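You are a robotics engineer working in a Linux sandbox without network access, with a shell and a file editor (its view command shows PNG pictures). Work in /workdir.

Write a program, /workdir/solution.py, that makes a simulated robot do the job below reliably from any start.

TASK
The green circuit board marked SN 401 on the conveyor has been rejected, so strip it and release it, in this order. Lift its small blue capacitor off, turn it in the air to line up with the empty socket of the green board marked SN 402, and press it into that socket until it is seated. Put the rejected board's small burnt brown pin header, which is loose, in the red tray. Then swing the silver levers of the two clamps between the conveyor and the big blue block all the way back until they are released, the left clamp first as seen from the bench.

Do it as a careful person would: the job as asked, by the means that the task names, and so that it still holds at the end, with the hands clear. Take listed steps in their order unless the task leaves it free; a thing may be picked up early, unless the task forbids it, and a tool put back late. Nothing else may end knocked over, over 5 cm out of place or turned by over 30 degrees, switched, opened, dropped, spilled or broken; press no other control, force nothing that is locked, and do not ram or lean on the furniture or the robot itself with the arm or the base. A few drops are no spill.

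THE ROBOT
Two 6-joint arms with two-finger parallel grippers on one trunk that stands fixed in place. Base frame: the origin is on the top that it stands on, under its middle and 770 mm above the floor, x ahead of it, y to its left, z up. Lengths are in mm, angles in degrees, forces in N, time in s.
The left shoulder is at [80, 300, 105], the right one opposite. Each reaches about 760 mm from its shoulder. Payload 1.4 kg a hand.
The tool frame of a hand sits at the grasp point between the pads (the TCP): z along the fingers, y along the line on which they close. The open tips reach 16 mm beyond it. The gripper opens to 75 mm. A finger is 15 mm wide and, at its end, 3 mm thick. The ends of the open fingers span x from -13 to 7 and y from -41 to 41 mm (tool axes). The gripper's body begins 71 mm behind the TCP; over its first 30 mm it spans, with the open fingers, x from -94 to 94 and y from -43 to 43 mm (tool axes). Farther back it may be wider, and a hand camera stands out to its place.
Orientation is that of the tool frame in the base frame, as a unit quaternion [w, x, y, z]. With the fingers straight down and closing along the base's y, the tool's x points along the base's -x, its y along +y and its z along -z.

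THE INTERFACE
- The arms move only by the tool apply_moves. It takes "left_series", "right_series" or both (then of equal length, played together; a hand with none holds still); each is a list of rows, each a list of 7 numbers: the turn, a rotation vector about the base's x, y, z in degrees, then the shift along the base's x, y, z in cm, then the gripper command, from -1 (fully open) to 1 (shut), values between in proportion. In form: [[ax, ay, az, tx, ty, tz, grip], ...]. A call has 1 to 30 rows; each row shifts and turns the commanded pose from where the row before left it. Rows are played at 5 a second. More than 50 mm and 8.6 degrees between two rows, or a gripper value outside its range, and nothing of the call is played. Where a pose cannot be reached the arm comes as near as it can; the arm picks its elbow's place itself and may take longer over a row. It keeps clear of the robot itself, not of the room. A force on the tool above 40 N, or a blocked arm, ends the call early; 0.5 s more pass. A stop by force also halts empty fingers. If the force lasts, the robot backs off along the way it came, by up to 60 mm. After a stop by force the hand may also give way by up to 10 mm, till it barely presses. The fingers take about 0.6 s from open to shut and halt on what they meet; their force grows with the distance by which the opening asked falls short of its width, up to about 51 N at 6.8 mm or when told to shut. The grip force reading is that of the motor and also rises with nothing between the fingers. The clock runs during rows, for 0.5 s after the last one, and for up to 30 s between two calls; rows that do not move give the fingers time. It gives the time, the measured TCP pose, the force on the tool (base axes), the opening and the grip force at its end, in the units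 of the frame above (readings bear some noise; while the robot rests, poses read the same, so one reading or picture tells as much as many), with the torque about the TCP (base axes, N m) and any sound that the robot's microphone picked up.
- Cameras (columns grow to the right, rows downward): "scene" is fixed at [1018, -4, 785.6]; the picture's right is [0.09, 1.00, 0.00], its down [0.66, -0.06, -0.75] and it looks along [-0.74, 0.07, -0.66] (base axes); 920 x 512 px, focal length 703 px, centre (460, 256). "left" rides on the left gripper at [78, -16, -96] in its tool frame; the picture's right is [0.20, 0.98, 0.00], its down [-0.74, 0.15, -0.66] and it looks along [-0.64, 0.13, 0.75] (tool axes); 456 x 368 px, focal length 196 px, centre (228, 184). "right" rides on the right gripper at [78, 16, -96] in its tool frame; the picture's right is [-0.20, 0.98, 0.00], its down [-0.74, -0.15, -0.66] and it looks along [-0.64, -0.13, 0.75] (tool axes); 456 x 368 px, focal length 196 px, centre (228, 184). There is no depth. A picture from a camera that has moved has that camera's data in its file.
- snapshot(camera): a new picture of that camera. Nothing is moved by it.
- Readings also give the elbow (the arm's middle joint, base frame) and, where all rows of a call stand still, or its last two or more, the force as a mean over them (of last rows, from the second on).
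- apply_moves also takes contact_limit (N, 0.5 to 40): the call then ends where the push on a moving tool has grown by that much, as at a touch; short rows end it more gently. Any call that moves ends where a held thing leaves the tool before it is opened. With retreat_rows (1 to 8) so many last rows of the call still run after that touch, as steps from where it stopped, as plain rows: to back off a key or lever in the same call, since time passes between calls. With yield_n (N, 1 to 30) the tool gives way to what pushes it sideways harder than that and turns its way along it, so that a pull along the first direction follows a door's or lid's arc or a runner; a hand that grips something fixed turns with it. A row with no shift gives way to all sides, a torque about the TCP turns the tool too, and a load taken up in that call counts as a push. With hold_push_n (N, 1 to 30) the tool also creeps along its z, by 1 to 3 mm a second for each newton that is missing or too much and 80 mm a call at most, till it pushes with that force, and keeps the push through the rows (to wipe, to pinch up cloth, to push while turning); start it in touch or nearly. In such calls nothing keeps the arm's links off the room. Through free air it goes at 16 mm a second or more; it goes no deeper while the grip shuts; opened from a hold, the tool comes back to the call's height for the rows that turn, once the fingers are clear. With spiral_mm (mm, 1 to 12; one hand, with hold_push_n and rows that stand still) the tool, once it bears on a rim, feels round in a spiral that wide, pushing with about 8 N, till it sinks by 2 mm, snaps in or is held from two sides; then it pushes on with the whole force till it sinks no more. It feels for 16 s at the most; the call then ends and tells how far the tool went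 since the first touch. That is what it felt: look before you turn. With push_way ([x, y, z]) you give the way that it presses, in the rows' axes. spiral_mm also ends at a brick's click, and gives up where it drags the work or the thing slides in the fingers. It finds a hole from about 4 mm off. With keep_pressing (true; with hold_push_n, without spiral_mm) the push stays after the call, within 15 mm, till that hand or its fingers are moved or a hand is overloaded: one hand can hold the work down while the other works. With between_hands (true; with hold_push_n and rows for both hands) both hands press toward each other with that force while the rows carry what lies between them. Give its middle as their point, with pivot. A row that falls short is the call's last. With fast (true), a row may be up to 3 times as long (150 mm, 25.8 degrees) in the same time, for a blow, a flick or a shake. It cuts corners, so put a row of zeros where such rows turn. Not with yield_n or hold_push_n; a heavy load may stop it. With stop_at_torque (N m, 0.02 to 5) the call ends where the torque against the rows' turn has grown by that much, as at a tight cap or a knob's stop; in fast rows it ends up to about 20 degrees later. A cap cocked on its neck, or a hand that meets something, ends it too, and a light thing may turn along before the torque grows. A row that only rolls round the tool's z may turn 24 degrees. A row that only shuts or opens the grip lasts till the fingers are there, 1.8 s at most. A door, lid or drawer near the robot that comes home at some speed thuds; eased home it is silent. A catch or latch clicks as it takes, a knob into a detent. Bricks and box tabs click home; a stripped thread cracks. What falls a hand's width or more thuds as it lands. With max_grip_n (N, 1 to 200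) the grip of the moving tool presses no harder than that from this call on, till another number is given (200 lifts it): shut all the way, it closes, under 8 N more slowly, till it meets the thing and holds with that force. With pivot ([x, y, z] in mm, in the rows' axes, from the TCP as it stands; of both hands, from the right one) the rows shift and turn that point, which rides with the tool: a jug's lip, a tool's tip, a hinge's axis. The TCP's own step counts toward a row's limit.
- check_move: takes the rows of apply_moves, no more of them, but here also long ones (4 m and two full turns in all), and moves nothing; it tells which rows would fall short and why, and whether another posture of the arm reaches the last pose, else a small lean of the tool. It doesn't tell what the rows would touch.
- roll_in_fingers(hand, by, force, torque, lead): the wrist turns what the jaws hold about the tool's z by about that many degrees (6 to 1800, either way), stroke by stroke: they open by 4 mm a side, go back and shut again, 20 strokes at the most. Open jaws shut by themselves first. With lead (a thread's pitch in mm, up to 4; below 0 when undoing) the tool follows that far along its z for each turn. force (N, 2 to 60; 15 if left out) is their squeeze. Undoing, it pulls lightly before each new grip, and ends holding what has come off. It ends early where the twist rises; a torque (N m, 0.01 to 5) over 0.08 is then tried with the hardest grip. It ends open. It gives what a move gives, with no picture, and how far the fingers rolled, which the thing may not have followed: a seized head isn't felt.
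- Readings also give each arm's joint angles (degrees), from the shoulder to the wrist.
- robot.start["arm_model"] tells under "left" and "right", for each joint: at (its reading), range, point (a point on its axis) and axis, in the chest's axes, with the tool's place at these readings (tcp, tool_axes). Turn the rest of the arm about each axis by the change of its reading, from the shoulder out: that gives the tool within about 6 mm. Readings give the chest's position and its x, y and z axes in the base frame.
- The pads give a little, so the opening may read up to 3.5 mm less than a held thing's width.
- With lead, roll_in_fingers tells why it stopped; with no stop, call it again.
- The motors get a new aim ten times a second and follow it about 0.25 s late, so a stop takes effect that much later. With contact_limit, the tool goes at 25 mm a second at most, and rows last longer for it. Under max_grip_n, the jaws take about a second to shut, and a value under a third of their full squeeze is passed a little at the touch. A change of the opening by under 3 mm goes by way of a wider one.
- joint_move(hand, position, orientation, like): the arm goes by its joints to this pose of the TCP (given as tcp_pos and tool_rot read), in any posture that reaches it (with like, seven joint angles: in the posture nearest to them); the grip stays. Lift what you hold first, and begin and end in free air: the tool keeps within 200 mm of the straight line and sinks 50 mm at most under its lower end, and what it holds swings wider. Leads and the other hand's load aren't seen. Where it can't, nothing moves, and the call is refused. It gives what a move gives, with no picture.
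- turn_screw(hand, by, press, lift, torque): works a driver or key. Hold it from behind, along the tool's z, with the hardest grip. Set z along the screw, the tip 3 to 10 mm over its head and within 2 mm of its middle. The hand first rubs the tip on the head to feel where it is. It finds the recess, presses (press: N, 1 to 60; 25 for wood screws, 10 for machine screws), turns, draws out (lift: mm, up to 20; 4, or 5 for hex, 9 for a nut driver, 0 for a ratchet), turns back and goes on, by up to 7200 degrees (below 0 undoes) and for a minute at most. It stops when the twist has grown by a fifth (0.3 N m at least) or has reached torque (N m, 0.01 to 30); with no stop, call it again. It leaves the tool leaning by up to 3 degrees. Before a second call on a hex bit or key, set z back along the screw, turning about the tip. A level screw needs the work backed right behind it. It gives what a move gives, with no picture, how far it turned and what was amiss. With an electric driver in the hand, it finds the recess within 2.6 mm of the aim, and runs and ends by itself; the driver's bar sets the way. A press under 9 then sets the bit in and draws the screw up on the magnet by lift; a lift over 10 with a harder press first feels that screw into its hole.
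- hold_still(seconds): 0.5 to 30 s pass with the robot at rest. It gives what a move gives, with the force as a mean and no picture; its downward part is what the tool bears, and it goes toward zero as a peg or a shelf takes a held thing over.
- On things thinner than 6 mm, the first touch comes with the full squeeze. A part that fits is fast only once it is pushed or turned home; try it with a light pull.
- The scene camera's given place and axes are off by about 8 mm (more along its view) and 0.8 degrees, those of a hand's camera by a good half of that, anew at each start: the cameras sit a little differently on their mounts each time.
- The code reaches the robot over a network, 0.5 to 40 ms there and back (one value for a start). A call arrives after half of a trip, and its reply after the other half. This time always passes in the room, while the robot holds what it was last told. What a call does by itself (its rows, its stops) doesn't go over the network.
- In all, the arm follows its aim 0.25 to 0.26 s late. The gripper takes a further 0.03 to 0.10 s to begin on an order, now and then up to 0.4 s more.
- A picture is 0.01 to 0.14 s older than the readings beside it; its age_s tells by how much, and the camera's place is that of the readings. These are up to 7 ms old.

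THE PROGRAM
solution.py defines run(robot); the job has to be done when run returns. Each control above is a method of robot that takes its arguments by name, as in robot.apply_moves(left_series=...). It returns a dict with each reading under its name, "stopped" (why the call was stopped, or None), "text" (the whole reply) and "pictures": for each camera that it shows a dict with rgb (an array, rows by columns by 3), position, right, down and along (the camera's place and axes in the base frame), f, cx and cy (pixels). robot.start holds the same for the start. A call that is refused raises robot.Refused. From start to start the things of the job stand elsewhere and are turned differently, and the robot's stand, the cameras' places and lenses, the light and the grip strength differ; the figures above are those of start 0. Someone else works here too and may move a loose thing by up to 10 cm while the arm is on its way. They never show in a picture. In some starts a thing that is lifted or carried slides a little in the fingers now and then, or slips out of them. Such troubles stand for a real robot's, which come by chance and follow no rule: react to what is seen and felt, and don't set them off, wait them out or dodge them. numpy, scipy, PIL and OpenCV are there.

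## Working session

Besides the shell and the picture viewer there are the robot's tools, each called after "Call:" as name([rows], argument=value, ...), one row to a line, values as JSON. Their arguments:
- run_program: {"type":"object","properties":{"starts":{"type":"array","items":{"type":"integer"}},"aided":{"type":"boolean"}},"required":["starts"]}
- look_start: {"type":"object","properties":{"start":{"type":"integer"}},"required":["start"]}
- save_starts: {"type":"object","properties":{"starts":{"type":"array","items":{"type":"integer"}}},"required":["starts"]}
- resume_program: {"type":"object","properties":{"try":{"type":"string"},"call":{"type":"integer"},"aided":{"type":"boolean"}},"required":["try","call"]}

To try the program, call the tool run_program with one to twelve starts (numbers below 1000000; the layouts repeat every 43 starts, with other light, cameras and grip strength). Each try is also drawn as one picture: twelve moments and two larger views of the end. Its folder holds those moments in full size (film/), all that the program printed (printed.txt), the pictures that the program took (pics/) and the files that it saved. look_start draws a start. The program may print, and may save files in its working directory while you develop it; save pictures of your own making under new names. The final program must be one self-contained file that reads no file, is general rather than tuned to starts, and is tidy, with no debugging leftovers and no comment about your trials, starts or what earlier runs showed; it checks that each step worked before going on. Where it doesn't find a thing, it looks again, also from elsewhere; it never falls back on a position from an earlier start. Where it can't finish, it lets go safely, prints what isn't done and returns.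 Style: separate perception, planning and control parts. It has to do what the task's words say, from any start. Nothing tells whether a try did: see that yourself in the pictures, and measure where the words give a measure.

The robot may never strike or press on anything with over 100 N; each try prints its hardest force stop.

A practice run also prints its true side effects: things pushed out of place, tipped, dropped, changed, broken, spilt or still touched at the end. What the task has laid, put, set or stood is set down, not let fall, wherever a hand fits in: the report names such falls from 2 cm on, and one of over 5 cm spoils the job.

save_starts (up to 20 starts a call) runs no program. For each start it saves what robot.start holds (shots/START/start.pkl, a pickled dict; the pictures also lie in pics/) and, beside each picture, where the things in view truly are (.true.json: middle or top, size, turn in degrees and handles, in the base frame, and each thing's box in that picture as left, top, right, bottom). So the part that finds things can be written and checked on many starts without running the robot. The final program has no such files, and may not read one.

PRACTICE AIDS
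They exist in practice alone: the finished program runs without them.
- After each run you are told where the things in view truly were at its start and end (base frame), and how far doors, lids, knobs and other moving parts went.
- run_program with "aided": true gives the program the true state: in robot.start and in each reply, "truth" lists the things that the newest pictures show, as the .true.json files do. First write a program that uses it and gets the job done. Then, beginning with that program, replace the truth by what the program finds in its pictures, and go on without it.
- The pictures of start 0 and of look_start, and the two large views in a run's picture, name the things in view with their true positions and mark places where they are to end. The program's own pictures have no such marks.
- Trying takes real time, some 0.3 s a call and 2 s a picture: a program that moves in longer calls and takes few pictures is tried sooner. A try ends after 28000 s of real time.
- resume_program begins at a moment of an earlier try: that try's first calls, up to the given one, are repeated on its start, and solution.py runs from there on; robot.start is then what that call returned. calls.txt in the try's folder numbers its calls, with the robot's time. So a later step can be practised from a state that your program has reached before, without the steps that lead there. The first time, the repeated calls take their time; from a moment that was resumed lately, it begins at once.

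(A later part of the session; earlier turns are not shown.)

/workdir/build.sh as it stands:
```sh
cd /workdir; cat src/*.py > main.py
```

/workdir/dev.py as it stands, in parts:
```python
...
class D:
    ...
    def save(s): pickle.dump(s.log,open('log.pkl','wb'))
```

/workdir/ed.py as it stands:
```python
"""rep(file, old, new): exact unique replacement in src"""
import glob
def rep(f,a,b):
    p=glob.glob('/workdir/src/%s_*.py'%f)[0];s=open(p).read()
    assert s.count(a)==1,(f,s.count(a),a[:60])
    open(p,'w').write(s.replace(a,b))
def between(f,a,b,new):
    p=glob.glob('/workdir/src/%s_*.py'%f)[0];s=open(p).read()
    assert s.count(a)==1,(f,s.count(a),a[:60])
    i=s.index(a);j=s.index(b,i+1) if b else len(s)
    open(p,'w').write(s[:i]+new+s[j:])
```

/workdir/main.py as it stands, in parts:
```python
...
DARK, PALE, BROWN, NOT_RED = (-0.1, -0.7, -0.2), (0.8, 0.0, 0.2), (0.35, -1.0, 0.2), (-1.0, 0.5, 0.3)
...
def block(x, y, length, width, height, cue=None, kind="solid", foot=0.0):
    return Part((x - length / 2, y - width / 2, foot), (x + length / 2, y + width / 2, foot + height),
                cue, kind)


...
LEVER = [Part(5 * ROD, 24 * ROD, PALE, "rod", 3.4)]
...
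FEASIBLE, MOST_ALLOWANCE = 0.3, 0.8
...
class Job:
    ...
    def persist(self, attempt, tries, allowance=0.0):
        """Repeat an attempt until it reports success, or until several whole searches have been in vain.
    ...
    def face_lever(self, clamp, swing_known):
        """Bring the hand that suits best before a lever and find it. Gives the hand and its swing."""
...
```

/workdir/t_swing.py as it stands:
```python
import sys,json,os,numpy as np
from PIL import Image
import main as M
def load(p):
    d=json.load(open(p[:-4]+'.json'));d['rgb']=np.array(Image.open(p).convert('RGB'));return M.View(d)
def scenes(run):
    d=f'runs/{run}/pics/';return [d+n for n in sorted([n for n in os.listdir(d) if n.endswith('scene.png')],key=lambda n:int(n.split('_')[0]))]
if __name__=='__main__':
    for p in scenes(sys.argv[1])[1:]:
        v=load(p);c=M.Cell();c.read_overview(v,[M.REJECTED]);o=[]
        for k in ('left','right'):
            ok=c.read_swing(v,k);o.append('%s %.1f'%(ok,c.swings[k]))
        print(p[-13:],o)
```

```bash
cd /workdir && python3 - <<'E'
import pickle
R=pickle.load(open('swing_res.pkl','rb'))
for r in R:
    if abs(r[3][-1])>2.0: print(r[0],r[1],r[2],'%.1f'%r[3][-1],'%.2f'%r[4][-1])
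from ed import rep
rep('b','''# Seen from above, the clamp's L-shaped arm is paler than the rail and darker than the board.
LEVER_AND_ARM = LEVER + [block(x, y, length, width, 0, cue, "print", -2)
                         for x, y, length, width in ((0, 29, 7, 44), (-5.5, 48, 18, 11))
                         for cue in (PALE, DARK)]''','''# The clamp's L-shaped arm has a pale top and dark sides; over the clamp's plate only the sides show.
LEVER_AND_ARM = LEVER + [part for outline in ((0, 29, 7, 44), (-5.5, 48, 18, 11))
                         for part in (block(*outline, 0, PALE, "print", -2),
                                      block(*outline, 4.5, DARK, "solid", -6.5))]''')
rep('r','''        """Swing a lever back until it is seen to stand at its stop."""''','''        """Swing a lever back until it is seen to stand at its stop.

        Before a lever is swung anew, the hand's camera reads its angle for itself.
        """''')
rep('r','''self.face_lever(clamp, seen)''','''self.face_lever(clamp, swing_known=seen and not swings_made)''')
rep('r','''self.persist(attempt, 6, MOST_ALLOWANCE)''','''self.persist(attempt, 8, MOST_ALLOWANCE)''')
E
sh build.sh; python3 t_swing.py 043_start153; python3 t_swing.py 043_start154; awk 'length>112' main.py | wc -l
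```

```text
032_start19 left 58 -4.3 0.32
043_start150 left 0 10.7 0.31
043_start150 right 0 5.4 0.32
004_scene.png ['True 58.0', 'True 58.0']
079_scene.png ['True 58.0', 'True 57.6']
111_scene.png ['True 58.0', 'True 58.0']
143_scene.png ['True 0.7', 'True 58.0']
159_scene.png ['True 42.7', 'True 58.0']
188_scene.png ['True 0.7', 'True 58.0']
204_scene.png ['True 43.5', 'True 58.0']
232_scene.png ['True 0.7', 'True 58.0']
240_scene.png ['True 0.7', 'True 58.0']
272_scene.png ['True 0.7', 'True 0.9']
293_scene.png ['True 0.7', 'True 1.0']
314_scene.png ['True 0.7', 'True 1.0']
336_scene.png ['True 0.7', 'True 1.0']
004_scene.png ['True 58.0', 'True 58.0']
074_scene.png ['True 58.0', 'True 58.0']
103_scene.png ['True 58.0', 'True 58.0']
134_scene.png ['True 1.1', 'True 58.0']
135_scene.png ['True 1.2', 'True 58.0']
151_scene.png ['True 1.1', 'True 56.6']
181_scene.png ['True 1.1', 'True 1.4']
0
```

```bash
cd /workdir && cp main.py solution.py && cp main.py good_6.py && diff good_5.py solution.py
```

```text
201,204c201,204
< # Seen from above, the clamp's L-shaped arm is paler than the rail and darker than the board.
< LEVER_AND_ARM = LEVER + [block(x, y, length, width, 0, cue, "print", -2)
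<                          for x, y, length, width in ((0, 29, 7, 44), (-5.5, 48, 18, 11))
<                          for cue in (PALE, DARK)]
---
> # The clamp's L-shaped arm has a pale top and dark sides; over the clamp's plate only the sides show.
> LEVER_AND_ARM = LEVER + [part for outline in ((0, 29, 7, 44), (-5.5, 48, 18, 11))
>                          for part in (block(*outline, 0, PALE, "print", -2),
>                                       block(*outline, 4.5, DARK, "solid", -6.5))]
2079c2079,2082
<         """Swing a lever back until it is seen to stand at its stop."""
---
>         """Swing a lever back until it is seen to stand at its stop.
> 
>         Before a lever is swung anew, the hand's camera reads its angle for itself.
>         """
2090c2093
<             hand, swing = self.face_lever(clamp, seen)
---
>             hand, swing = self.face_lever(clamp, swing_known=seen and not swings_made)
2097c2100
<         self.persist(attempt, 6, MOST_ALLOWANCE)
---
>         self.persist(attempt, 8, MOST_ALLOWANCE)
```

Call:
run_program(starts=[150,153])

```text
start 150: the program ran to its end; ended at 302 s after 157 calls; force stops 0; side effects: none; picture: runs/044_start150/film.png
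truly, at the start (base frame, mm): blue capacitor middle [524.0, 124.0, 174.0], turned -48.0 degrees; board SN 402 socket top [238.0, 210.0, 2.0], turned 165.0 degrees; burnt pin header middle [495.0, 124.0, 162.0], turned -90.0 degrees; reject tray middle [218.0, -137.0, 16.0], turned 22.0 degrees; left swing clamp middle [594.0, 187.0, 199.0], turned to 58.0 degrees (shut 0.0, open 58.0); right swing clamp middle [594.0, 59.0, 198.0], turned to 58.0 degrees (shut 0.0, open 58.0); board carrier middle [524.0, -376.0, 156.0], turned -90.0 degrees; board carrier middle [524.0, 124.0, 156.0], turned -90.0 degrees; circuit board middle [524.0, 124.0, 159.0], turned -90.0 degrees; circuit board middle [238.0, 210.0, 4.0], turned 165.0 degrees; board carrier middle [524.0, 659.0, 156.0], turned -90.0 degrees
truly, at the end (base frame, mm): blue capacitor middle [242.0, 205.0, 13.0], turned -16.0 degrees; board SN 402 socket top [242.0, 206.0, 2.0], turned 164.0 degrees; burnt pin header middle [218.0, -143.0, 10.0], turned -160.0 degrees; reject tray middle [218.0, -137.0, 16.0], turned 21.0 degrees; left swing clamp middle [614.0, 201.0, 199.0], turned to 0.0 degrees (shut 0.0, open 58.0); right swing clamp middle [614.0, 73.0, 198.0], turned to -0.0 degrees (shut 0.0, open 58.0); emergency stop switch middle [215.0, -740.0, 79.0], slid to 0.0 (shut 0.0, open 8.0); tester lid middle [150.0, 760.0, 94.0], turned to -0.0 degrees (shut 0.0, open 100.0); test button middle [-2.0, 665.0, 65.0], slid to -0.0 (shut 0.0, open 3.0); board carrier middle [524.0, 659.0, 156.0], turned -90.0 degrees; tester power switch middle [-5.0, 850.0, 70.0], turned to 0.0 degrees (shut 0.0, open 90.0); board carrier middle [524.0, -376.0, 156.0], turned -90.0 degrees; circuit board middle [242.0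, 206.0, 4.0], turned 164.0 degrees
truly, parts that move: left swing clamp turns from 0 (shut) to 58 (open) degrees: 58 at the start, 0 to 58 on the way, 0 at the end; right swing clamp turns from 0 (shut) to 58 (open) degrees: 58 at the start, -0 to 58 on the way, -0 at the end; tester lid turns from 0 (shut) to 100 (open) degrees: -0 at the start, -0 to -0 on the way, -0 at the end; test button slides from 0 (shut) to 3 (open) mm: -0 at the start, -0 to -0 on the way, -0 at the end; tester power switch turns from 0 (shut) to 90 (open) degrees: 0 at the start, 0 to 0 on the way, 0 at the end; left socket contact slides from 0 (shut) to 2 (open) mm: -0 at the start, -0 to -0 on the way, -0 at the end; stop button slides from 0 (shut) to 3 (open) mm: -0 at the start, -0 to -0 on the way, -0 at the end; reverse button slides from 0 (shut) to 3 (open) mm: -0 at the start, -0 to -0 on the way, -0 at the end
All steps are done.

start 153: the program ran to its end; ended at 252 s after 142 calls; force stops 0; side effects: none; picture: runs/044_start153/film.png
truly, at the start (base frame, mm): blue capacitor middle [524.0, 74.0, 174.0], turned -48.0 degrees; board SN 402 socket top [285.0, 16.0, 2.0], turned -53.0 degrees; burnt pin header middle [495.0, 74.0, 162.0], turned -90.0 degrees; reject tray middle [267.0, -216.0, 16.0], turned 2.0 degrees; left swing clamp middle [594.0, 137.0, 199.0], turned to 58.0 degrees (shut 0.0, open 58.0); right swing clamp middle [594.0, 9.0, 198.0], turned to 58.0 degrees (shut 0.0, open 58.0); board carrier middle [524.0, -426.0, 156.0], turned -90.0 degrees; left clamp piston middle [568.0, 142.0, 169.0], slid to 1.6 (shut 0.0, open 4.0); small pin header middle [625.0, -358.0, 165.0], turned -115.0 degrees; lamp switch middle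 [280.0, -495.0, 65.0], turned to 0.0 degrees (shut 0.0, open 90.0); small pin header middle [628.0, -382.0, 165.0], turned -68.0 degrees; circuit board middle [524.0, 74.0, 159.0], turned -90.0 degrees; board carrier middle [524.0, 74.0, 156.0], turned -90.0 degrees; small pin header middle [631.0, -406.0, 165.0], turned -71.0 degrees; small pin header middle [654.0, -362.0, 165.0], turned -77.0 degrees; small pin header middle [657.0, -386.0, 165.0], turned -80.0 degrees
truly, at the end (base frame, mm): blue capacitor middle [292.0, 12.0, 13.0], turned -52.0 degrees; board SN 402 socket top [292.0, 12.0, 2.0], turned -52.0 degrees; burnt pin header middle [266.0, -223.0, 10.0], turned -176.0 degrees; reject tray middle [267.0, -216.0, 16.0], turned 2.0 degrees; left swing clamp middle [614.0, 151.0, 199.0], turned to -0.0 degrees (shut 0.0, open 58.0); right swing clamp middle [614.0, 23.0, 198.0], turned to 0.2 degrees (shut 0.0, open 58.0); reverse button middle [195.0, -570.0, 60.0], slid to -0.0 (shut 0.0, open 3.0); main switch middle [205.0, -495.0, 65.0], turned to 90.0 degrees (shut 0.0, open 90.0); stop button middle [195.0, -630.0, 60.0], slid to -0.0 (shut 0.0, open 3.0); lamp switch middle [280.0, -495.0, 65.0], turned to 0.0 degrees (shut 0.0, open 90.0); forward button middle [195.0, -690.0, 60.0], slid to -0.0 (shut 0.0, open 3.0); emergency stop switch middle [215.0, -790.0, 79.0], slid to 0.0 (shut 0.0, open 8.0); board carrier middle [524.0, -426.0, 156.0], turned -90.0 degrees
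truly, parts that move: left swing clamp turns from 0 (shut) to 58 (open) degrees: 58 at the start, -0 to 58 on the way, -0 at the end; right swing clamp turns from 0 (shut) to 58 (open) degrees: 58 at the start, -0 to 58 on the way, 0.2 at the end; left clamp piston slides from 0 (shut) to 4 (open) mm: 1.6 at the start, 1.6 to 1.6 on the way, 1.6 at the end; lamp switch turns from 0 (shut) to 90 (open) degrees: 0 at the start, 0 to 0 on the way, 0 at the end; main switch turns from 0 (shut) to 90 (open) degrees: 90 at the start, 90 to 90 on the way, 90 at the end; forward button slides from 0 (shut) to 3 (open) mm: -0 at the start, -0 to -0 on the way, -0 at the end; emergency stop switch slides from 0 (shut) to 8 (open) mm: 0 at the start, 0 to 0 on the way, 0 at the end; reverse button slides from 0 (shut) to 3 (open) mm: -0 at the start, -0 to -0 on the way, -0 at the end
All steps are done.
```

```bash
cd /workdir && cmp solution.py good_6.py; awk '{printf "%s:%s%s ", $1,$2,($4=="snapshot"?"*":"")}' runs/044_start153/calls.txt | cut -d' ' -f80- ; echo; ls runs/044_start153/pics | grep scene.png | sort -n | tr '\n' ' '; python3 - <<'E'
from PIL import Image, ImageDraw
import os
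rows=[]
for run in ('044_start153','043_start153'):
    d=f'runs/{run}/pics/'
    n=sorted([x for x in os.listdir(d) if x.endswith('scene.png')],key=lambda x:int(x.split('_')[0]))
    rows.append([(d+x) for x in ([n[3],n[4],n[-1]])])
W=Image.new('RGB',(1500,760))
for j,r in enumerate(rows):
    for i,p in enumerate(r):
        im=Image.open(p).convert('RGB')
        W.paste(im.crop((250,205,425,338)).resize((500,380),Image.LANCZOS),(500*i,380*j))
        W.paste(im.crop((690,135,770,215)).resize((140,140),Image.LANCZOS),(500*i,380*j))
        ImageDraw.Draw(W).text((500*i+150,380*j+4),p[5:],fill=(255,255,0))
W.save('/tmp/p.png')
E
```

```text
80:142.8* 81:145.9 82:145.9* 83:153.2 84:154.1 85:154.1* 86:161.8 87:161.8* 88:164.3 89:166.4 90:166.4* 91:168.7 92:168.7* 93:171.3 94:172.1 95:173.0 96:179.6 97:180.7 98:181.4 99:182.2 100:182.9 101:183.6 102:184.3 103:185.1 104:185.8 105:186.5 106:187.2 107:189.2 108:190.5 109:193.3 110:198.3 111:198.3* 112:199.7* 113:203.3 114:208.5 115:208.5* 116:211.5 117:211.5* 118:214.1 119:214.2* 120:217.1 121:217.2* 122:220.5 123:220.5* 124:223.2 125:225.8 126:225.8* 127:228.1 128:228.1* 129:230.7 130:231.7 131:237.0 132:237.7 133:238.5 134:239.2 135:239.9 136:240.7 137:241.4 138:243.1 139:244.5 140:247.2 141:252.3 142:252.4* 

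000_scene.png 004_scene.png 075_scene.png 105_scene.png 135_scene.png 136_scene.png 170_scene.png 
```

View /tmp/p.png

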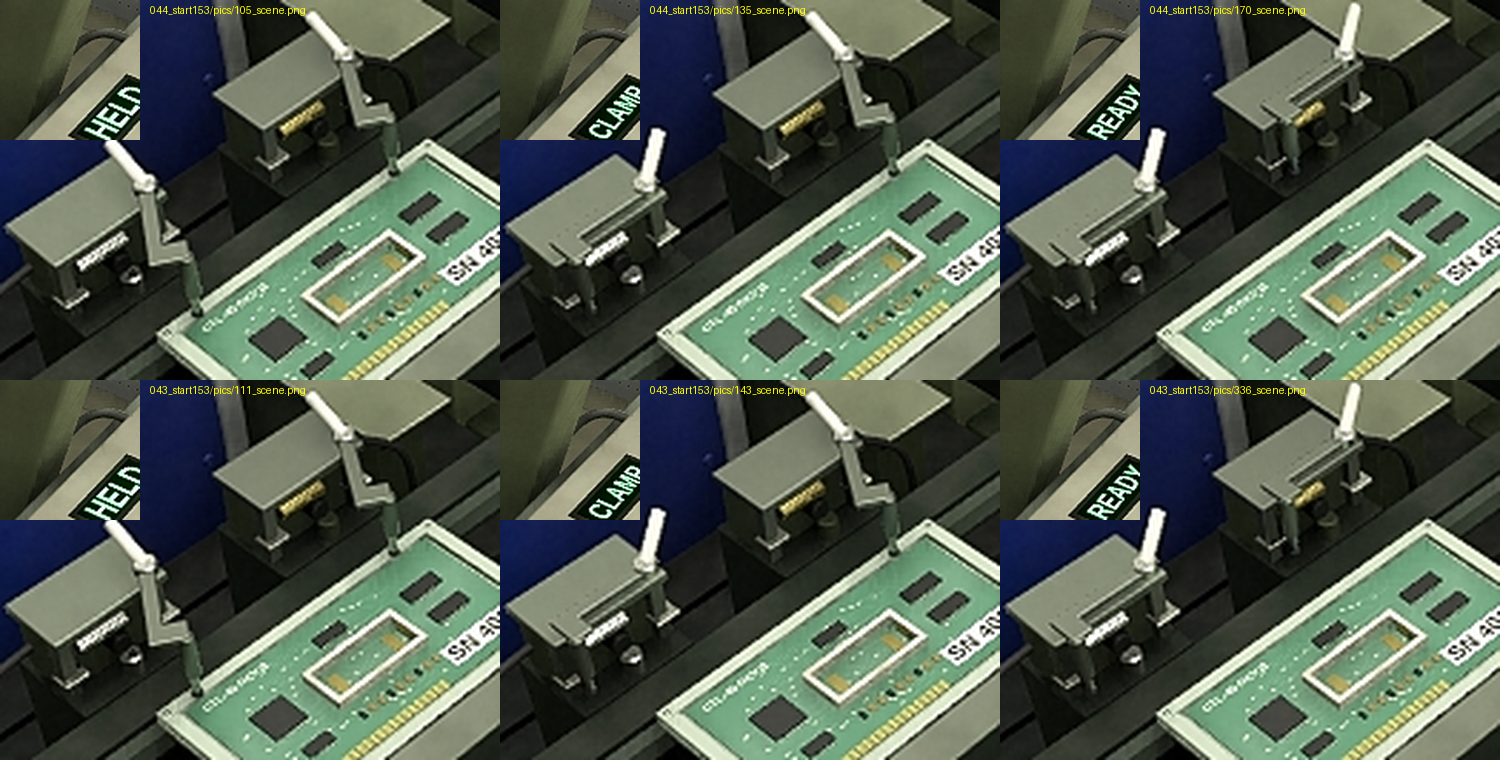

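Call:
run_program(starts=[158,160,161,163,167,169,170,171,520,521,522,523])

```text
start 158: the program ran to its end; ended at 311 s after 145 calls; force stops 0; side effects: none; picture: runs/045_start158/film.png
truly, at the start (base frame, mm): blue capacitor middle [574.0, 74.0, 174.0], turned -48.0 degrees; board SN 402 socket top [254.0, 228.0, 2.0], turned -57.0 degrees; burnt pin header middle [545.0, 74.0, 162.0], turned -90.0 degrees; reject tray middle [325.0, -55.0, 16.0], turned 166.0 degrees; left swing clamp middle [644.0, 137.0, 199.0], turned to 58.0 degrees (shut 0.0, open 58.0); right swing clamp middle [644.0, 9.0, 198.0], turned to 58.0 degrees (shut 0.0, open 58.0); circuit board middle [254.0, 228.0, 4.0], turned -57.0 degrees; board carrier middle [574.0, -426.0, 156.0], turned -90.0 degrees; lamp switch middle [330.0, -495.0, 65.0], turned to 0.0 degrees (shut 0.0, open 90.0); left clamp piston middle [618.0, 142.0, 169.0], slid to 1.6 (shut 0.0, open 4.0); board carrier middle [574.0, 74.0, 156.0], turned -90.0 degrees; small pin header middle [675.0, -358.0, 165.0], turned -115.0 degrees; circuit board middle [574.0, 74.0, 159.0], turned -90.0 degrees; small pin header middle [678.0, -382.0, 165.0], turned -68.0 degrees; small pin header middle [681.0, -406.0, 165.0], turned -71.0 degrees; small pin header middle [675.0, -430.0, 165.0], turned -74.0 degrees
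truly, at the end (base frame, mm): blue capacitor middle [259.0, 226.0, 13.0], turned -57.0 degrees; board SN 402 socket top [260.0, 226.0, 2.0], turned -57.0 degrees; burnt pin header middle [322.0, -51.0, 10.0], turned -159.0 degrees; reject tray middle [325.0, -55.0, 16.0], turned 166.0 degrees; left swing clamp middle [664.0, 151.0, 199.0], turned to 0.0 degrees (shut 0.0, open 58.0); right swing clamp middle [664.0, 23.0, 198.0], turned to 0.3 degrees (shut 0.0, open 58.0); reverse button middle [245.0, -570.0, 60.0], slid to -0.0 (shut 0.0, open 3.0); stop button middle [245.0, -630.0, 60.0], slid to -0.0 (shut 0.0, open 3.0); tester lid middle [200.0, 710.0, 94.0], turned to -0.0 degrees (shut 0.0, open 100.0); main switch middle [255.0, -495.0, 65.0], turned to 90.0 degrees (shut 0.0, open 90.0); forward button middle [245.0, -690.0, 60.0], slid to -0.0 (shut 0.0, open 3.0); test button middle [48.0, 615.0, 65.0], slid to -0.0 (shut 0.0, open 3.0); lamp switch middle [330.0, -495.0, 65.0], turned to 0.0 degrees (shut 0.0, open 90.0); measure button middle [7.0, -640.0, 41.0], slid to -0.0 (shut 0.0, open 3.0); emergency stop switch middle [265.0, -790.0, 79.0], slid to 0.0 (shut 0.0, open 8.0); tester power switch middle [45.0, 800.0, 70.0], turned to 0.0 degrees (shut 0.0, open 90.0)
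truly, parts that move: left swing clamp turns from 0 (shut) to 58 (open) degrees: 58 at the start, 0 to 58 on the way, 0 at the end; right swing clamp turns from 0 (shut) to 58 (open) degrees: 58 at the start, -0 to 58 on the way, 0.3 at the end; lamp switch turns from 0 (shut) to 90 (open) degrees: 0 at the start, 0 to 0 on the way, 0 at the end; left clamp piston slides from 0 (shut) to 4 (open) mm: 1.6 at the start, -0 to 1.6 on the way, -0 at the end; tester lid turns from 0 (shut) to 100 (open) degrees: -0 at the start, -0 to -0 on the way, -0 at the end; test button slides from 0 (shut) to 3 (open) mm: -0 at the start, -0 to -0 on the way, -0 at the end; reverse button slides from 0 (shut) to 3 (open) mm: -0 at the start, -0 to -0 on the way, -0 at the end; stop button slides from 0 (shut) to 3 (open) mm: -0 at the start, -0 to -0 on the way, -0 at the end
All steps are done.

start 160: the program ran to its end; ended at 358 s after 160 calls; force stops 0; side effects: none; picture: runs/045_start160/film.png
truly, at the start (base frame, mm): blue capacitor middle [524.0, 74.0, 174.0], turned -48.0 degrees; board SN 402 socket top [85.0, 130.0, 2.0], turned -90.0 degrees; burnt pin header middle [495.0, 74.0, 162.0], turned -90.0 degrees; reject tray middle [195.0, -38.0, 16.0], turned -8.0 degrees; left swing clamp middle [594.0, 137.0, 199.0], turned to 58.0 degrees (shut 0.0, open 58.0); right swing clamp middle [594.0, 9.0, 198.0], turned to 58.0 degrees (shut 0.0, open 58.0); board carrier middle [524.0, -426.0, 156.0], turned -90.0 degrees; left clamp piston middle [568.0, 142.0, 169.0], slid to 1.6 (shut 0.0, open 4.0); small pin header middle [625.0, -358.0, 165.0], turned -115.0 degrees; small pin header middle [628.0, -382.0, 165.0], turned -68.0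 degrees; circuit board middle [524.0, 74.0, 159.0], turned -90.0 degrees; board carrier middle [524.0, 74.0, 156.0], turned -90.0 degrees; small pin header middle [654.0, -362.0, 165.0], turned -77.0 degrees; small pin header middle [657.0, -386.0, 165.0], turned -80.0 degrees; small pin header middle [683.0, -366.0, 165.0], turned -89.0 degrees; board carrier middle [524.0, 609.0, 156.0], turned -90.0 degrees
truly, at the end (base frame, mm): blue capacitor middle [87.0, 136.0, 13.0], turned -90.0 degrees; board SN 402 socket top [88.0, 136.0, 2.0], turned -91.0 degrees; burnt pin header middle [196.0, -41.0, 10.0], turned -158.0 degrees; reject tray middle [195.0, -38.0, 16.0], turned -8.0 degrees; left swing clamp middle [614.0, 151.0, 199.0], turned to -0.0 degrees (shut 0.0, open 58.0); right swing clamp middle [614.0, 23.0, 198.0], turned to 0.4 degrees (shut 0.0, open 58.0); reverse button middle [195.0, -570.0, 60.0], slid to -0.0 (shut 0.0, open 3.0); main switch middle [205.0, -495.0, 65.0], turned to 90.0 degrees (shut 0.0, open 90.0); stop button middle [195.0, -630.0, 60.0], slid to -0.0 (shut 0.0, open 3.0); lamp switch middle [280.0, -495.0, 65.0], turned to 0.0 degrees (shut 0.0, open 90.0); tester lid middle [150.0, 710.0, 94.0], turned to -0.0 degrees (shut 0.0, open 100.0); forward button middle [195.0, -690.0, 60.0], slid to -0.0 (shut 0.0, open 3.0); emergency stop switch middle [215.0, -790.0, 79.0], slid to 0.0 (shut 0.0, open 8.0); test button middle [-2.0, 615.0, 65.0], slid to -0.0 (shut 0.0, open 3.0); board carrier middle [524.0, 609.0, 156.0], turned -90.0 degrees; measure button middle [-43.0, -640.0, 41.0], slid to -0.0 (shut 0.0, open 3.0)
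truly, parts that move: left swing clamp turns from 0 (shut) to 58 (open) degrees: 58 at the start, -0 to 58 on the way, -0 at the end; right swing clamp turns from 0 (shut) to 58 (open) degrees: 58 at the start, -0 to 58 on the way, 0.4 at the end; left clamp piston slides from 0 (shut) to 4 (open) mm: 1.6 at the start, -0 to 1.6 on the way, -0 at the end; tester lid turns from 0 (shut) to 100 (open) degrees: -0 at the start, -0 to -0 on the way, -0 at the end; test button slides from 0 (shut) to 3 (open) mm: -0 at the start, -0 to -0 on the way, -0 at the end; reverse button slides from 0 (shut) to 3 (open) mm: -0 at the start, -0 to -0 on the way, -0 at the end; stop button slides from 0 (shut) to 3 (open) mm: -0 at the start, -0 to -0 on the way, -0 at the end; tester power switch turns from 0 (shut) to 90 (open) degrees: 0 at the start, 0 to 0 on the way, 0 at the end
All steps are done.

start 161: the program ran to its end; ended at 277 s after 137 calls; force stops 0; side effects: none; picture: runs/045_start161/film.png
truly, at the start (base frame, mm): blue capacitor middle [574.0, 24.0, 174.0], turned -48.0 degrees; board SN 402 socket top [315.0, 209.0, 2.0], turned 18.0 degrees; burnt pin header middle [545.0, 24.0, 162.0], turned -90.0 degrees; reject tray middle [316.0, -220.0, 16.0], turned -58.0 degrees; left swing clamp middle [644.0, 87.0, 199.0], turned to 58.0 degrees (shut 0.0, open 58.0); right swing clamp middle [644.0, -41.0, 198.0], turned to 58.0 degrees (shut 0.0, open 58.0); circuit board middle [315.0, 209.0, 4.0], turned 18.0 degrees; board carrier middle [574.0, -476.0, 156.0], turned -90.0 degrees; lamp switch middle [330.0, -545.0, 65.0], turned to 0.0 degrees (shut 0.0, open 90.0); board carrier middle [574.0, 559.0, 156.0], turned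 -90.0 degrees; board carrier middle [574.0, 24.0, 156.0], turned -90.0 degrees; circuit board middle [574.0, 24.0, 159.0], turned -90.0 degrees; tester lid middle [200.0, 660.0, 94.0], turned to -0.0 degrees (shut 0.0, open 100.0); test button middle [48.0, 565.0, 65.0], slid to -0.0 (shut 0.0, open 3.0)
truly, at the end (base frame, mm): blue capacitor middle [321.0, 207.0, 13.0], turned 17.0 degrees; board SN 402 socket top [321.0, 207.0, 2.0], turned 17.0 degrees; burnt pin header middle [312.0, -224.0, 10.0], turned 152.0 degrees; reject tray middle [316.0, -220.0, 16.0], turned -58.0 degrees; left swing clamp middle [664.0, 101.0, 199.0], turned to 0.4 degrees (shut 0.0, open 58.0); right swing clamp middle [664.0, -27.0, 198.0], turned to 0.0 degrees (shut 0.0, open 58.0); tester lid middle [200.0, 660.0, 94.0], turned to -0.0 degrees (shut 0.0, open 100.0); reverse button middle [245.0, -620.0, 60.0], slid to -0.0 (shut 0.0, open 3.0); stop button middle [245.0, -680.0, 60.0], slid to -0.0 (shut 0.0, open 3.0); test button middle [48.0, 565.0, 65.0], slid to -0.0 (shut 0.0, open 3.0); lamp switch middle [330.0, -545.0, 65.0], turned to 0.0 degrees (shut 0.0, open 90.0); forward button middle [245.0, -740.0, 60.0], slid to -0.0 (shut 0.0, open 3.0); tester power switch middle [45.0, 750.0, 70.0], turned to 0.0 degrees (shut 0.0, open 90.0); measure button middle [7.0, -690.0, 41.0], slid to -0.0 (shut 0.0, open 3.0); emergency stop switch middle [265.0, -840.0, 79.0], slid to 0.0 (shut 0.0, open 8.0); board carrier middle [574.0, 559.0, 156.0], turned -90.0 degrees
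truly, parts that move: left swing clamp turns from 0 (shut) to 58 (open) degrees: 58 at the start, 0.4 to 58 on the way, 0.4 at the end; right swing clamp turns from 0 (shut) to 58 (open) degrees: 58 at the start, -0 to 58 on the way, 0 at the end; lamp switch turns from 0 (shut) to 90 (open) degrees: 0 at the start, 0 to 0 on the way, 0 at the end; tester lid turns from 0 (shut) to 100 (open) degrees: -0 at the start, -0 to -0 on the way, -0 at the end; test button slides from 0 (shut) to 3 (open) mm: -0 at the start, -0 to -0 on the way, -0 at the end; tester power switch turns from 0 (shut) to 90 (open) degrees: 0 at the start, 0 to 0 on the way, 0 at the end; right socket contact slides from 0 (shut) to 2 (open) mm: -0 at the start, -0 to -0 on the way, -0 at the end; main switch turns from 0 (shut) to 90 (open) degrees: 90 at the start, 90 to 90 on the way, 90 at the end
All steps are done.

start 163: the program ran to its end; ended at 310 s after 142 calls; force stops 0; side effects: none; picture: runs/045_start163/film.png
truly, at the start (base frame, mm): blue capacitor middle [524.0, 74.0, 174.0], turned -48.0 degrees; board SN 402 socket top [288.0, 81.0, 2.0], turned 54.0 degrees; burnt pin header middle [495.0, 74.0, 162.0], turned -90.0 degrees; reject tray middle [208.0, -116.0, 16.0], turned -134.0 degrees; left swing clamp middle [594.0, 137.0, 199.0], turned to 58.0 degrees (shut 0.0, open 58.0); right swing clamp middle [594.0, 9.0, 198.0], turned to 58.0 degrees (shut 0.0, open 58.0); board carrier middle [524.0, -426.0, 156.0], turned -90.0 degrees; left clamp piston middle [568.0, 142.0, 169.0], slid to 1.6 (shut 0.0, open 4.0); small pin header middle [625.0, -358.0, 165.0], turned -115.0 degrees; lamp switch middle [280.0, -495.0, 65.0],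 turned to 0.0 degrees (shut 0.0, open 90.0); small pin header middle [628.0, -382.0, 165.0], turned -68.0 degrees; circuit board middle [524.0, 74.0, 159.0], turned -90.0 degrees; board carrier middle [524.0, 74.0, 156.0], turned -90.0 degrees; small pin header middle [631.0, -406.0, 165.0], turned -71.0 degrees; small pin header middle [625.0, -430.0, 165.0], turned -74.0 degrees; small pin header middle [654.0, -362.0, 165.0], turned -77.0 degrees
truly, at the end (base frame, mm): blue capacitor middle [284.0, 78.0, 13.0], turned -126.0 degrees; board SN 402 socket top [283.0, 78.0, 2.0], turned 54.0 degrees; burnt pin header middle [211.0, -121.0, 10.0], turned -135.0 degrees; reject tray middle [208.0, -116.0, 16.0], turned -135.0 degrees; left swing clamp middle [614.0, 151.0, 199.0], turned to -0.0 degrees (shut 0.0, open 58.0); right swing clamp middle [610.0, 23.0, 198.0], turned to 9.4 degrees (shut 0.0, open 58.0); reverse button middle [195.0, -570.0, 60.0], slid to -0.0 (shut 0.0, open 3.0); main switch middle [205.0, -495.0, 65.0], turned to 90.0 degrees (shut 0.0, open 90.0); stop button middle [195.0, -630.0, 60.0], slid to -0.0 (shut 0.0, open 3.0); lamp switch middle [280.0, -495.0, 65.0], turned to 0.0 degrees (shut 0.0, open 90.0); forward button middle [195.0, -690.0, 60.0], slid to -0.0 (shut 0.0, open 3.0); emergency stop switch middle [215.0, -790.0, 79.0], slid to 0.0 (shut 0.0, open 8.0); measure button middle [-43.0, -640.0, 41.0], slid to -0.0 (shut 0.0, open 3.0); board carrier middle [524.0, -426.0, 156.0], turned -90.0 degrees
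truly, parts that move: left swing clamp turns from 0 (shut) to 58 (open) degrees: 58 at the start, -0 to 58 on the way, -0 at the end; right swing clamp turns from 0 (shut) to 58 (open) degrees: 58 at the start, 9.4 to 58 on the way, 9.4 at the end; left clamp piston slides from 0 (shut) to 4 (open) mm: 1.6 at the start, -0 to 1.6 on the way, -0 at the end; lamp switch turns from 0 (shut) to 90 (open) degrees: 0 at the start, 0 to 0 on the way, 0 at the end; main switch turns from 0 (shut) to 90 (open) degrees: 90 at the start, 90 to 90 on the way, 90 at the end; reverse button slides from 0 (shut) to 3 (open) mm: -0 at the start, -0 to -0 on the way, -0 at the end; stop button slides from 0 (shut) to 3 (open) mm: -0 at the start, -0 to -0 on the way, -0 at the end; forward button slides from 0 (shut) to 3 (open) mm: -0 at the start, -0 to -0 on the way, -0 at the end
Trying again: the fingers did not get hold of the right lever.
All steps are done.

start 167: the program ran to its end; ended at 318 s after 143 calls; force stops 0; side effects: none; picture: runs/045_start167/film.png
truly, at the start (base frame, mm): blue capacitor middle [524.0, 74.0, 174.0], turned -48.0 degrees; board SN 402 socket top [197.0, 210.0, 2.0], turned -58.0 degrees; burnt pin header middle [495.0, 74.0, 162.0], turned -90.0 degrees; reject tray middle [187.0, -161.0, 16.0], turned -160.0 degrees; left swing clamp middle [594.0, 137.0, 199.0], turned to 58.0 degrees (shut 0.0, open 58.0); right swing clamp middle [594.0, 9.0, 198.0], turned to 58.0 degrees (shut 0.0, open 58.0); board carrier middle [524.0, -426.0, 156.0], turned -90.0 degrees; left clamp piston middle [568.0, 142.0, 169.0], slid to 1.6 (shut 0.0, open 4.0); lamp switch middle [280.0, -495.0, 65.0], turned to 0.0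 degrees (shut 0.0, open 90.0); circuit board middle [197.0, 210.0, 4.0], turned -58.0 degrees; circuit board middle [524.0, 74.0, 159.0], turned -90.0 degrees; board carrier middle [524.0, 74.0, 156.0], turned -90.0 degrees; main switch middle [205.0, -495.0, 65.0], turned to 90.0 degrees (shut 0.0, open 90.0); board carrier middle [524.0, 609.0, 156.0], turned -90.0 degrees
truly, at the end (base frame, mm): blue capacitor middle [196.0, 215.0, 13.0], turned -59.0 degrees; board SN 402 socket top [196.0, 215.0, 2.0], turned -59.0 degrees; burnt pin header middle [187.0, -163.0, 10.0], turned -161.0 degrees; reject tray middle [187.0, -161.0, 16.0], turned -160.0 degrees; left swing clamp middle [614.0, 151.0, 199.0], turned to -0.0 degrees (shut 0.0, open 58.0); right swing clamp middle [614.0, 23.0, 198.0], turned to 0.0 degrees (shut 0.0, open 58.0); stop button middle [195.0, -630.0, 60.0], slid to -0.0 (shut 0.0, open 3.0); main switch middle [205.0, -495.0, 65.0], turned to 90.0 degrees (shut 0.0, open 90.0); tester lid middle [150.0, 710.0, 94.0], turned to -0.0 degrees (shut 0.0, open 100.0); lamp switch middle [280.0, -495.0, 65.0], turned to 0.0 degrees (shut 0.0, open 90.0); forward button middle [195.0, -690.0, 60.0], slid to -0.0 (shut 0.0, open 3.0); test button middle [-2.0, 615.0, 65.0], slid to -0.0 (shut 0.0, open 3.0); emergency stop switch middle [215.0, -790.0, 79.0], slid to 0.0 (shut 0.0, open 8.0); tester power switch middle [-5.0, 800.0, 70.0], turned to 0.0 degrees (shut 0.0, open 90.0); board carrier middle [524.0, 609.0, 156.0], turned -90.0 degrees; board carrier middle [524.0, -426.0, 156.0], turned -90.0 degrees
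truly, parts that move: left swing clamp turns from 0 (shut) to 58 (open) degrees: 58 at the start, -0 to 58 on the way, -0 at the end; right swing clamp turns from 0 (shut) to 58 (open) degrees: 58 at the start, -0 to 58 on the way, 0 at the end; left clamp piston slides from 0 (shut) to 4 (open) mm: 1.6 at the start, -0 to 1.6 on the way, -0 at the end; lamp switch turns from 0 (shut) to 90 (open) degrees: 0 at the start, 0 to 0 on the way, 0 at the end; main switch turns from 0 (shut) to 90 (open) degrees: 90 at the start, 90 to 90 on the way, 90 at the end; tester lid turns from 0 (shut) to 100 (open) degrees: -0 at the start, -0 to -0 on the way, -0 at the end; tester power switch turns from 0 (shut) to 90 (open) degrees: 0 at the start, 0 to 0 on the way, 0 at the end; test button slides from 0 (shut) to 3 (open) mm: -0 at the start, -0 to -0 on the way, -0 at the end
Trying again: the right arm came too near the robot.
Trying again: the right arm came too near the robot.
Trying again: the right arm came too near the robot.
All steps are done.

start 169: the program ran to its end; ended at 280 s after 138 calls; force stops 0; side effects: none; picture: runs/045_start169/film.png
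truly, at the start (base frame, mm): blue capacitor middle [524.0, 124.0, 174.0], turned -48.0 degrees; board SN 402 socket top [210.0, 81.0, 2.0], turned 114.0 degrees; burnt pin header middle [495.0, 124.0, 162.0], turned -90.0 degrees; reject tray middle [293.0, -131.0, 16.0], turned 71.0 degrees; left swing clamp middle [594.0, 187.0, 199.0], turned to 58.0 degrees (shut 0.0, open 58.0); right swing clamp middle [594.0, 59.0, 198.0], turned to 58.0 degrees (shut 0.0, open 58.0); board carrier middle [524.0, -376.0, 156.0], turned -90.0 degrees; lamp switch middle [280.0, -445.0, 65.0], turned to 0.0 degrees (shut 0.0, open 90.0); left clamp piston middle [568.0, 192.0, 169.0], slid to 1.6 (shut 0.0, open 4.0); board carrier middle [524.0, 124.0, 156.0], turned -90.0 degrees; circuit board middle [524.0, 124.0, 159.0], turned -90.0 degrees; small pin header middle [625.0, -308.0, 165.0], turned -115.0 degrees; small pin header middle [628.0, -332.0, 165.0], turned -68.0 degrees; small pin header middle [631.0, -356.0, 165.0], turned -71.0 degrees; small pin header middle [625.0, -380.0, 165.0], turned -74.0 degrees; main switch middle [205.0, -445.0, 65.0], turned to 90.0 degrees (shut 0.0, open 90.0)
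truly, at the end (base frame, mm): blue capacitor middle [210.0, 74.0, 13.0], turned -67.0 degrees; board SN 402 socket top [210.0, 73.0, 2.0], turned 113.0 degrees; burnt pin header middle [295.0, -132.0, 10.0], turned -108.0 degrees; reject tray middle [293.0, -131.0, 16.0], turned 71.0 degrees; left swing clamp middle [614.0, 201.0, 199.0], turned to 0.0 degrees (shut 0.0, open 58.0); right swing clamp middle [614.0, 73.0, 198.0], turned to 0.0 degrees (shut 0.0, open 58.0); stop button middle [195.0, -580.0, 60.0], slid to -0.0 (shut 0.0, open 3.0); reverse button middle [195.0, -520.0, 60.0], slid to -0.0 (shut 0.0, open 3.0); forward button middle [195.0, -640.0, 60.0], slid to -0.0 (shut 0.0, open 3.0); main switch middle [205.0, -445.0, 65.0], turned to 90.0 degrees (shut 0.0, open 90.0); lamp switch middle [280.0, -445.0, 65.0], turned to 0.0 degrees (shut 0.0, open 90.0); emergency stop switch middle [215.0, -740.0, 79.0], slid to 0.0 (shut 0.0, open 8.0); measure button middle [-43.0, -590.0, 41.0], slid to -0.0 (shut 0.0, open 3.0); board carrier middle [524.0, -376.0, 156.0], turned -90.0 degrees
truly, parts that move: left swing clamp turns from 0 (shut) to 58 (open) degrees: 58 at the start, 0 to 58 on the way, 0 at the end; right swing clamp turns from 0 (shut) to 58 (open) degrees: 58 at the start, 0 to 58 on the way, 0 at the end; lamp switch turns from 0 (shut) to 90 (open) degrees: 0 at the start, 0 to 0 on the way, 0 at the end; left clamp piston slides from 0 (shut) to 4 (open) mm: 1.6 at the start, -0 to 1.6 on the way, -0 at the end; main switch turns from 0 (shut) to 90 (open) degrees: 90 at the start, 90 to 90 on the way, 90 at the end; stop button slides from 0 (shut) to 3 (open) mm: -0 at the start, -0 to -0 on the way, -0 at the end; reverse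 button slides from 0 (shut) to 3 (open) mm: -0 at the start, -0 to -0 on the way, -0 at the end; forward button slides from 0 (shut) to 3 (open) mm: -0 at the start, -0 to -0 on the way, -0 at the end
All steps are done.

start 170: the program ran to its end; ended at 267 s after 134 calls; force stops 0; side effects: none; picture: runs/045_start170/film.png
truly, at the start (base frame, mm): blue capacitor middle [524.0, 74.0, 174.0], turned -48.0 degrees; board SN 402 socket top [208.0, 170.0, 2.0], turned 167.0 degrees; burnt pin header middle [495.0, 74.0, 162.0], turned -90.0 degrees; reject tray middle [255.0, -1.0, 16.0], turned -169.0 degrees; left swing clamp middle [594.0, 137.0, 199.0], turned to 58.0 degrees (shut 0.0, open 58.0); right swing clamp middle [594.0, 9.0, 198.0], turned to 58.0 degrees (shut 0.0, open 58.0); board carrier middle [524.0, -426.0, 156.0], turned -90.0 degrees; left clamp piston middle [568.0, 142.0, 169.0], slid to 1.6 (shut 0.0, open 4.0); lamp switch middle [280.0, -495.0, 65.0], turned to 0.0 degrees (shut 0.0, open 90.0); circuit board middle [524.0, 74.0, 159.0], turned -90.0 degrees; board carrier middle [524.0, 74.0, 156.0], turned -90.0 degrees; circuit board middle [208.0, 170.0, 4.0], turned 167.0 degrees; board carrier middle [524.0, 609.0, 156.0], turned -90.0 degrees
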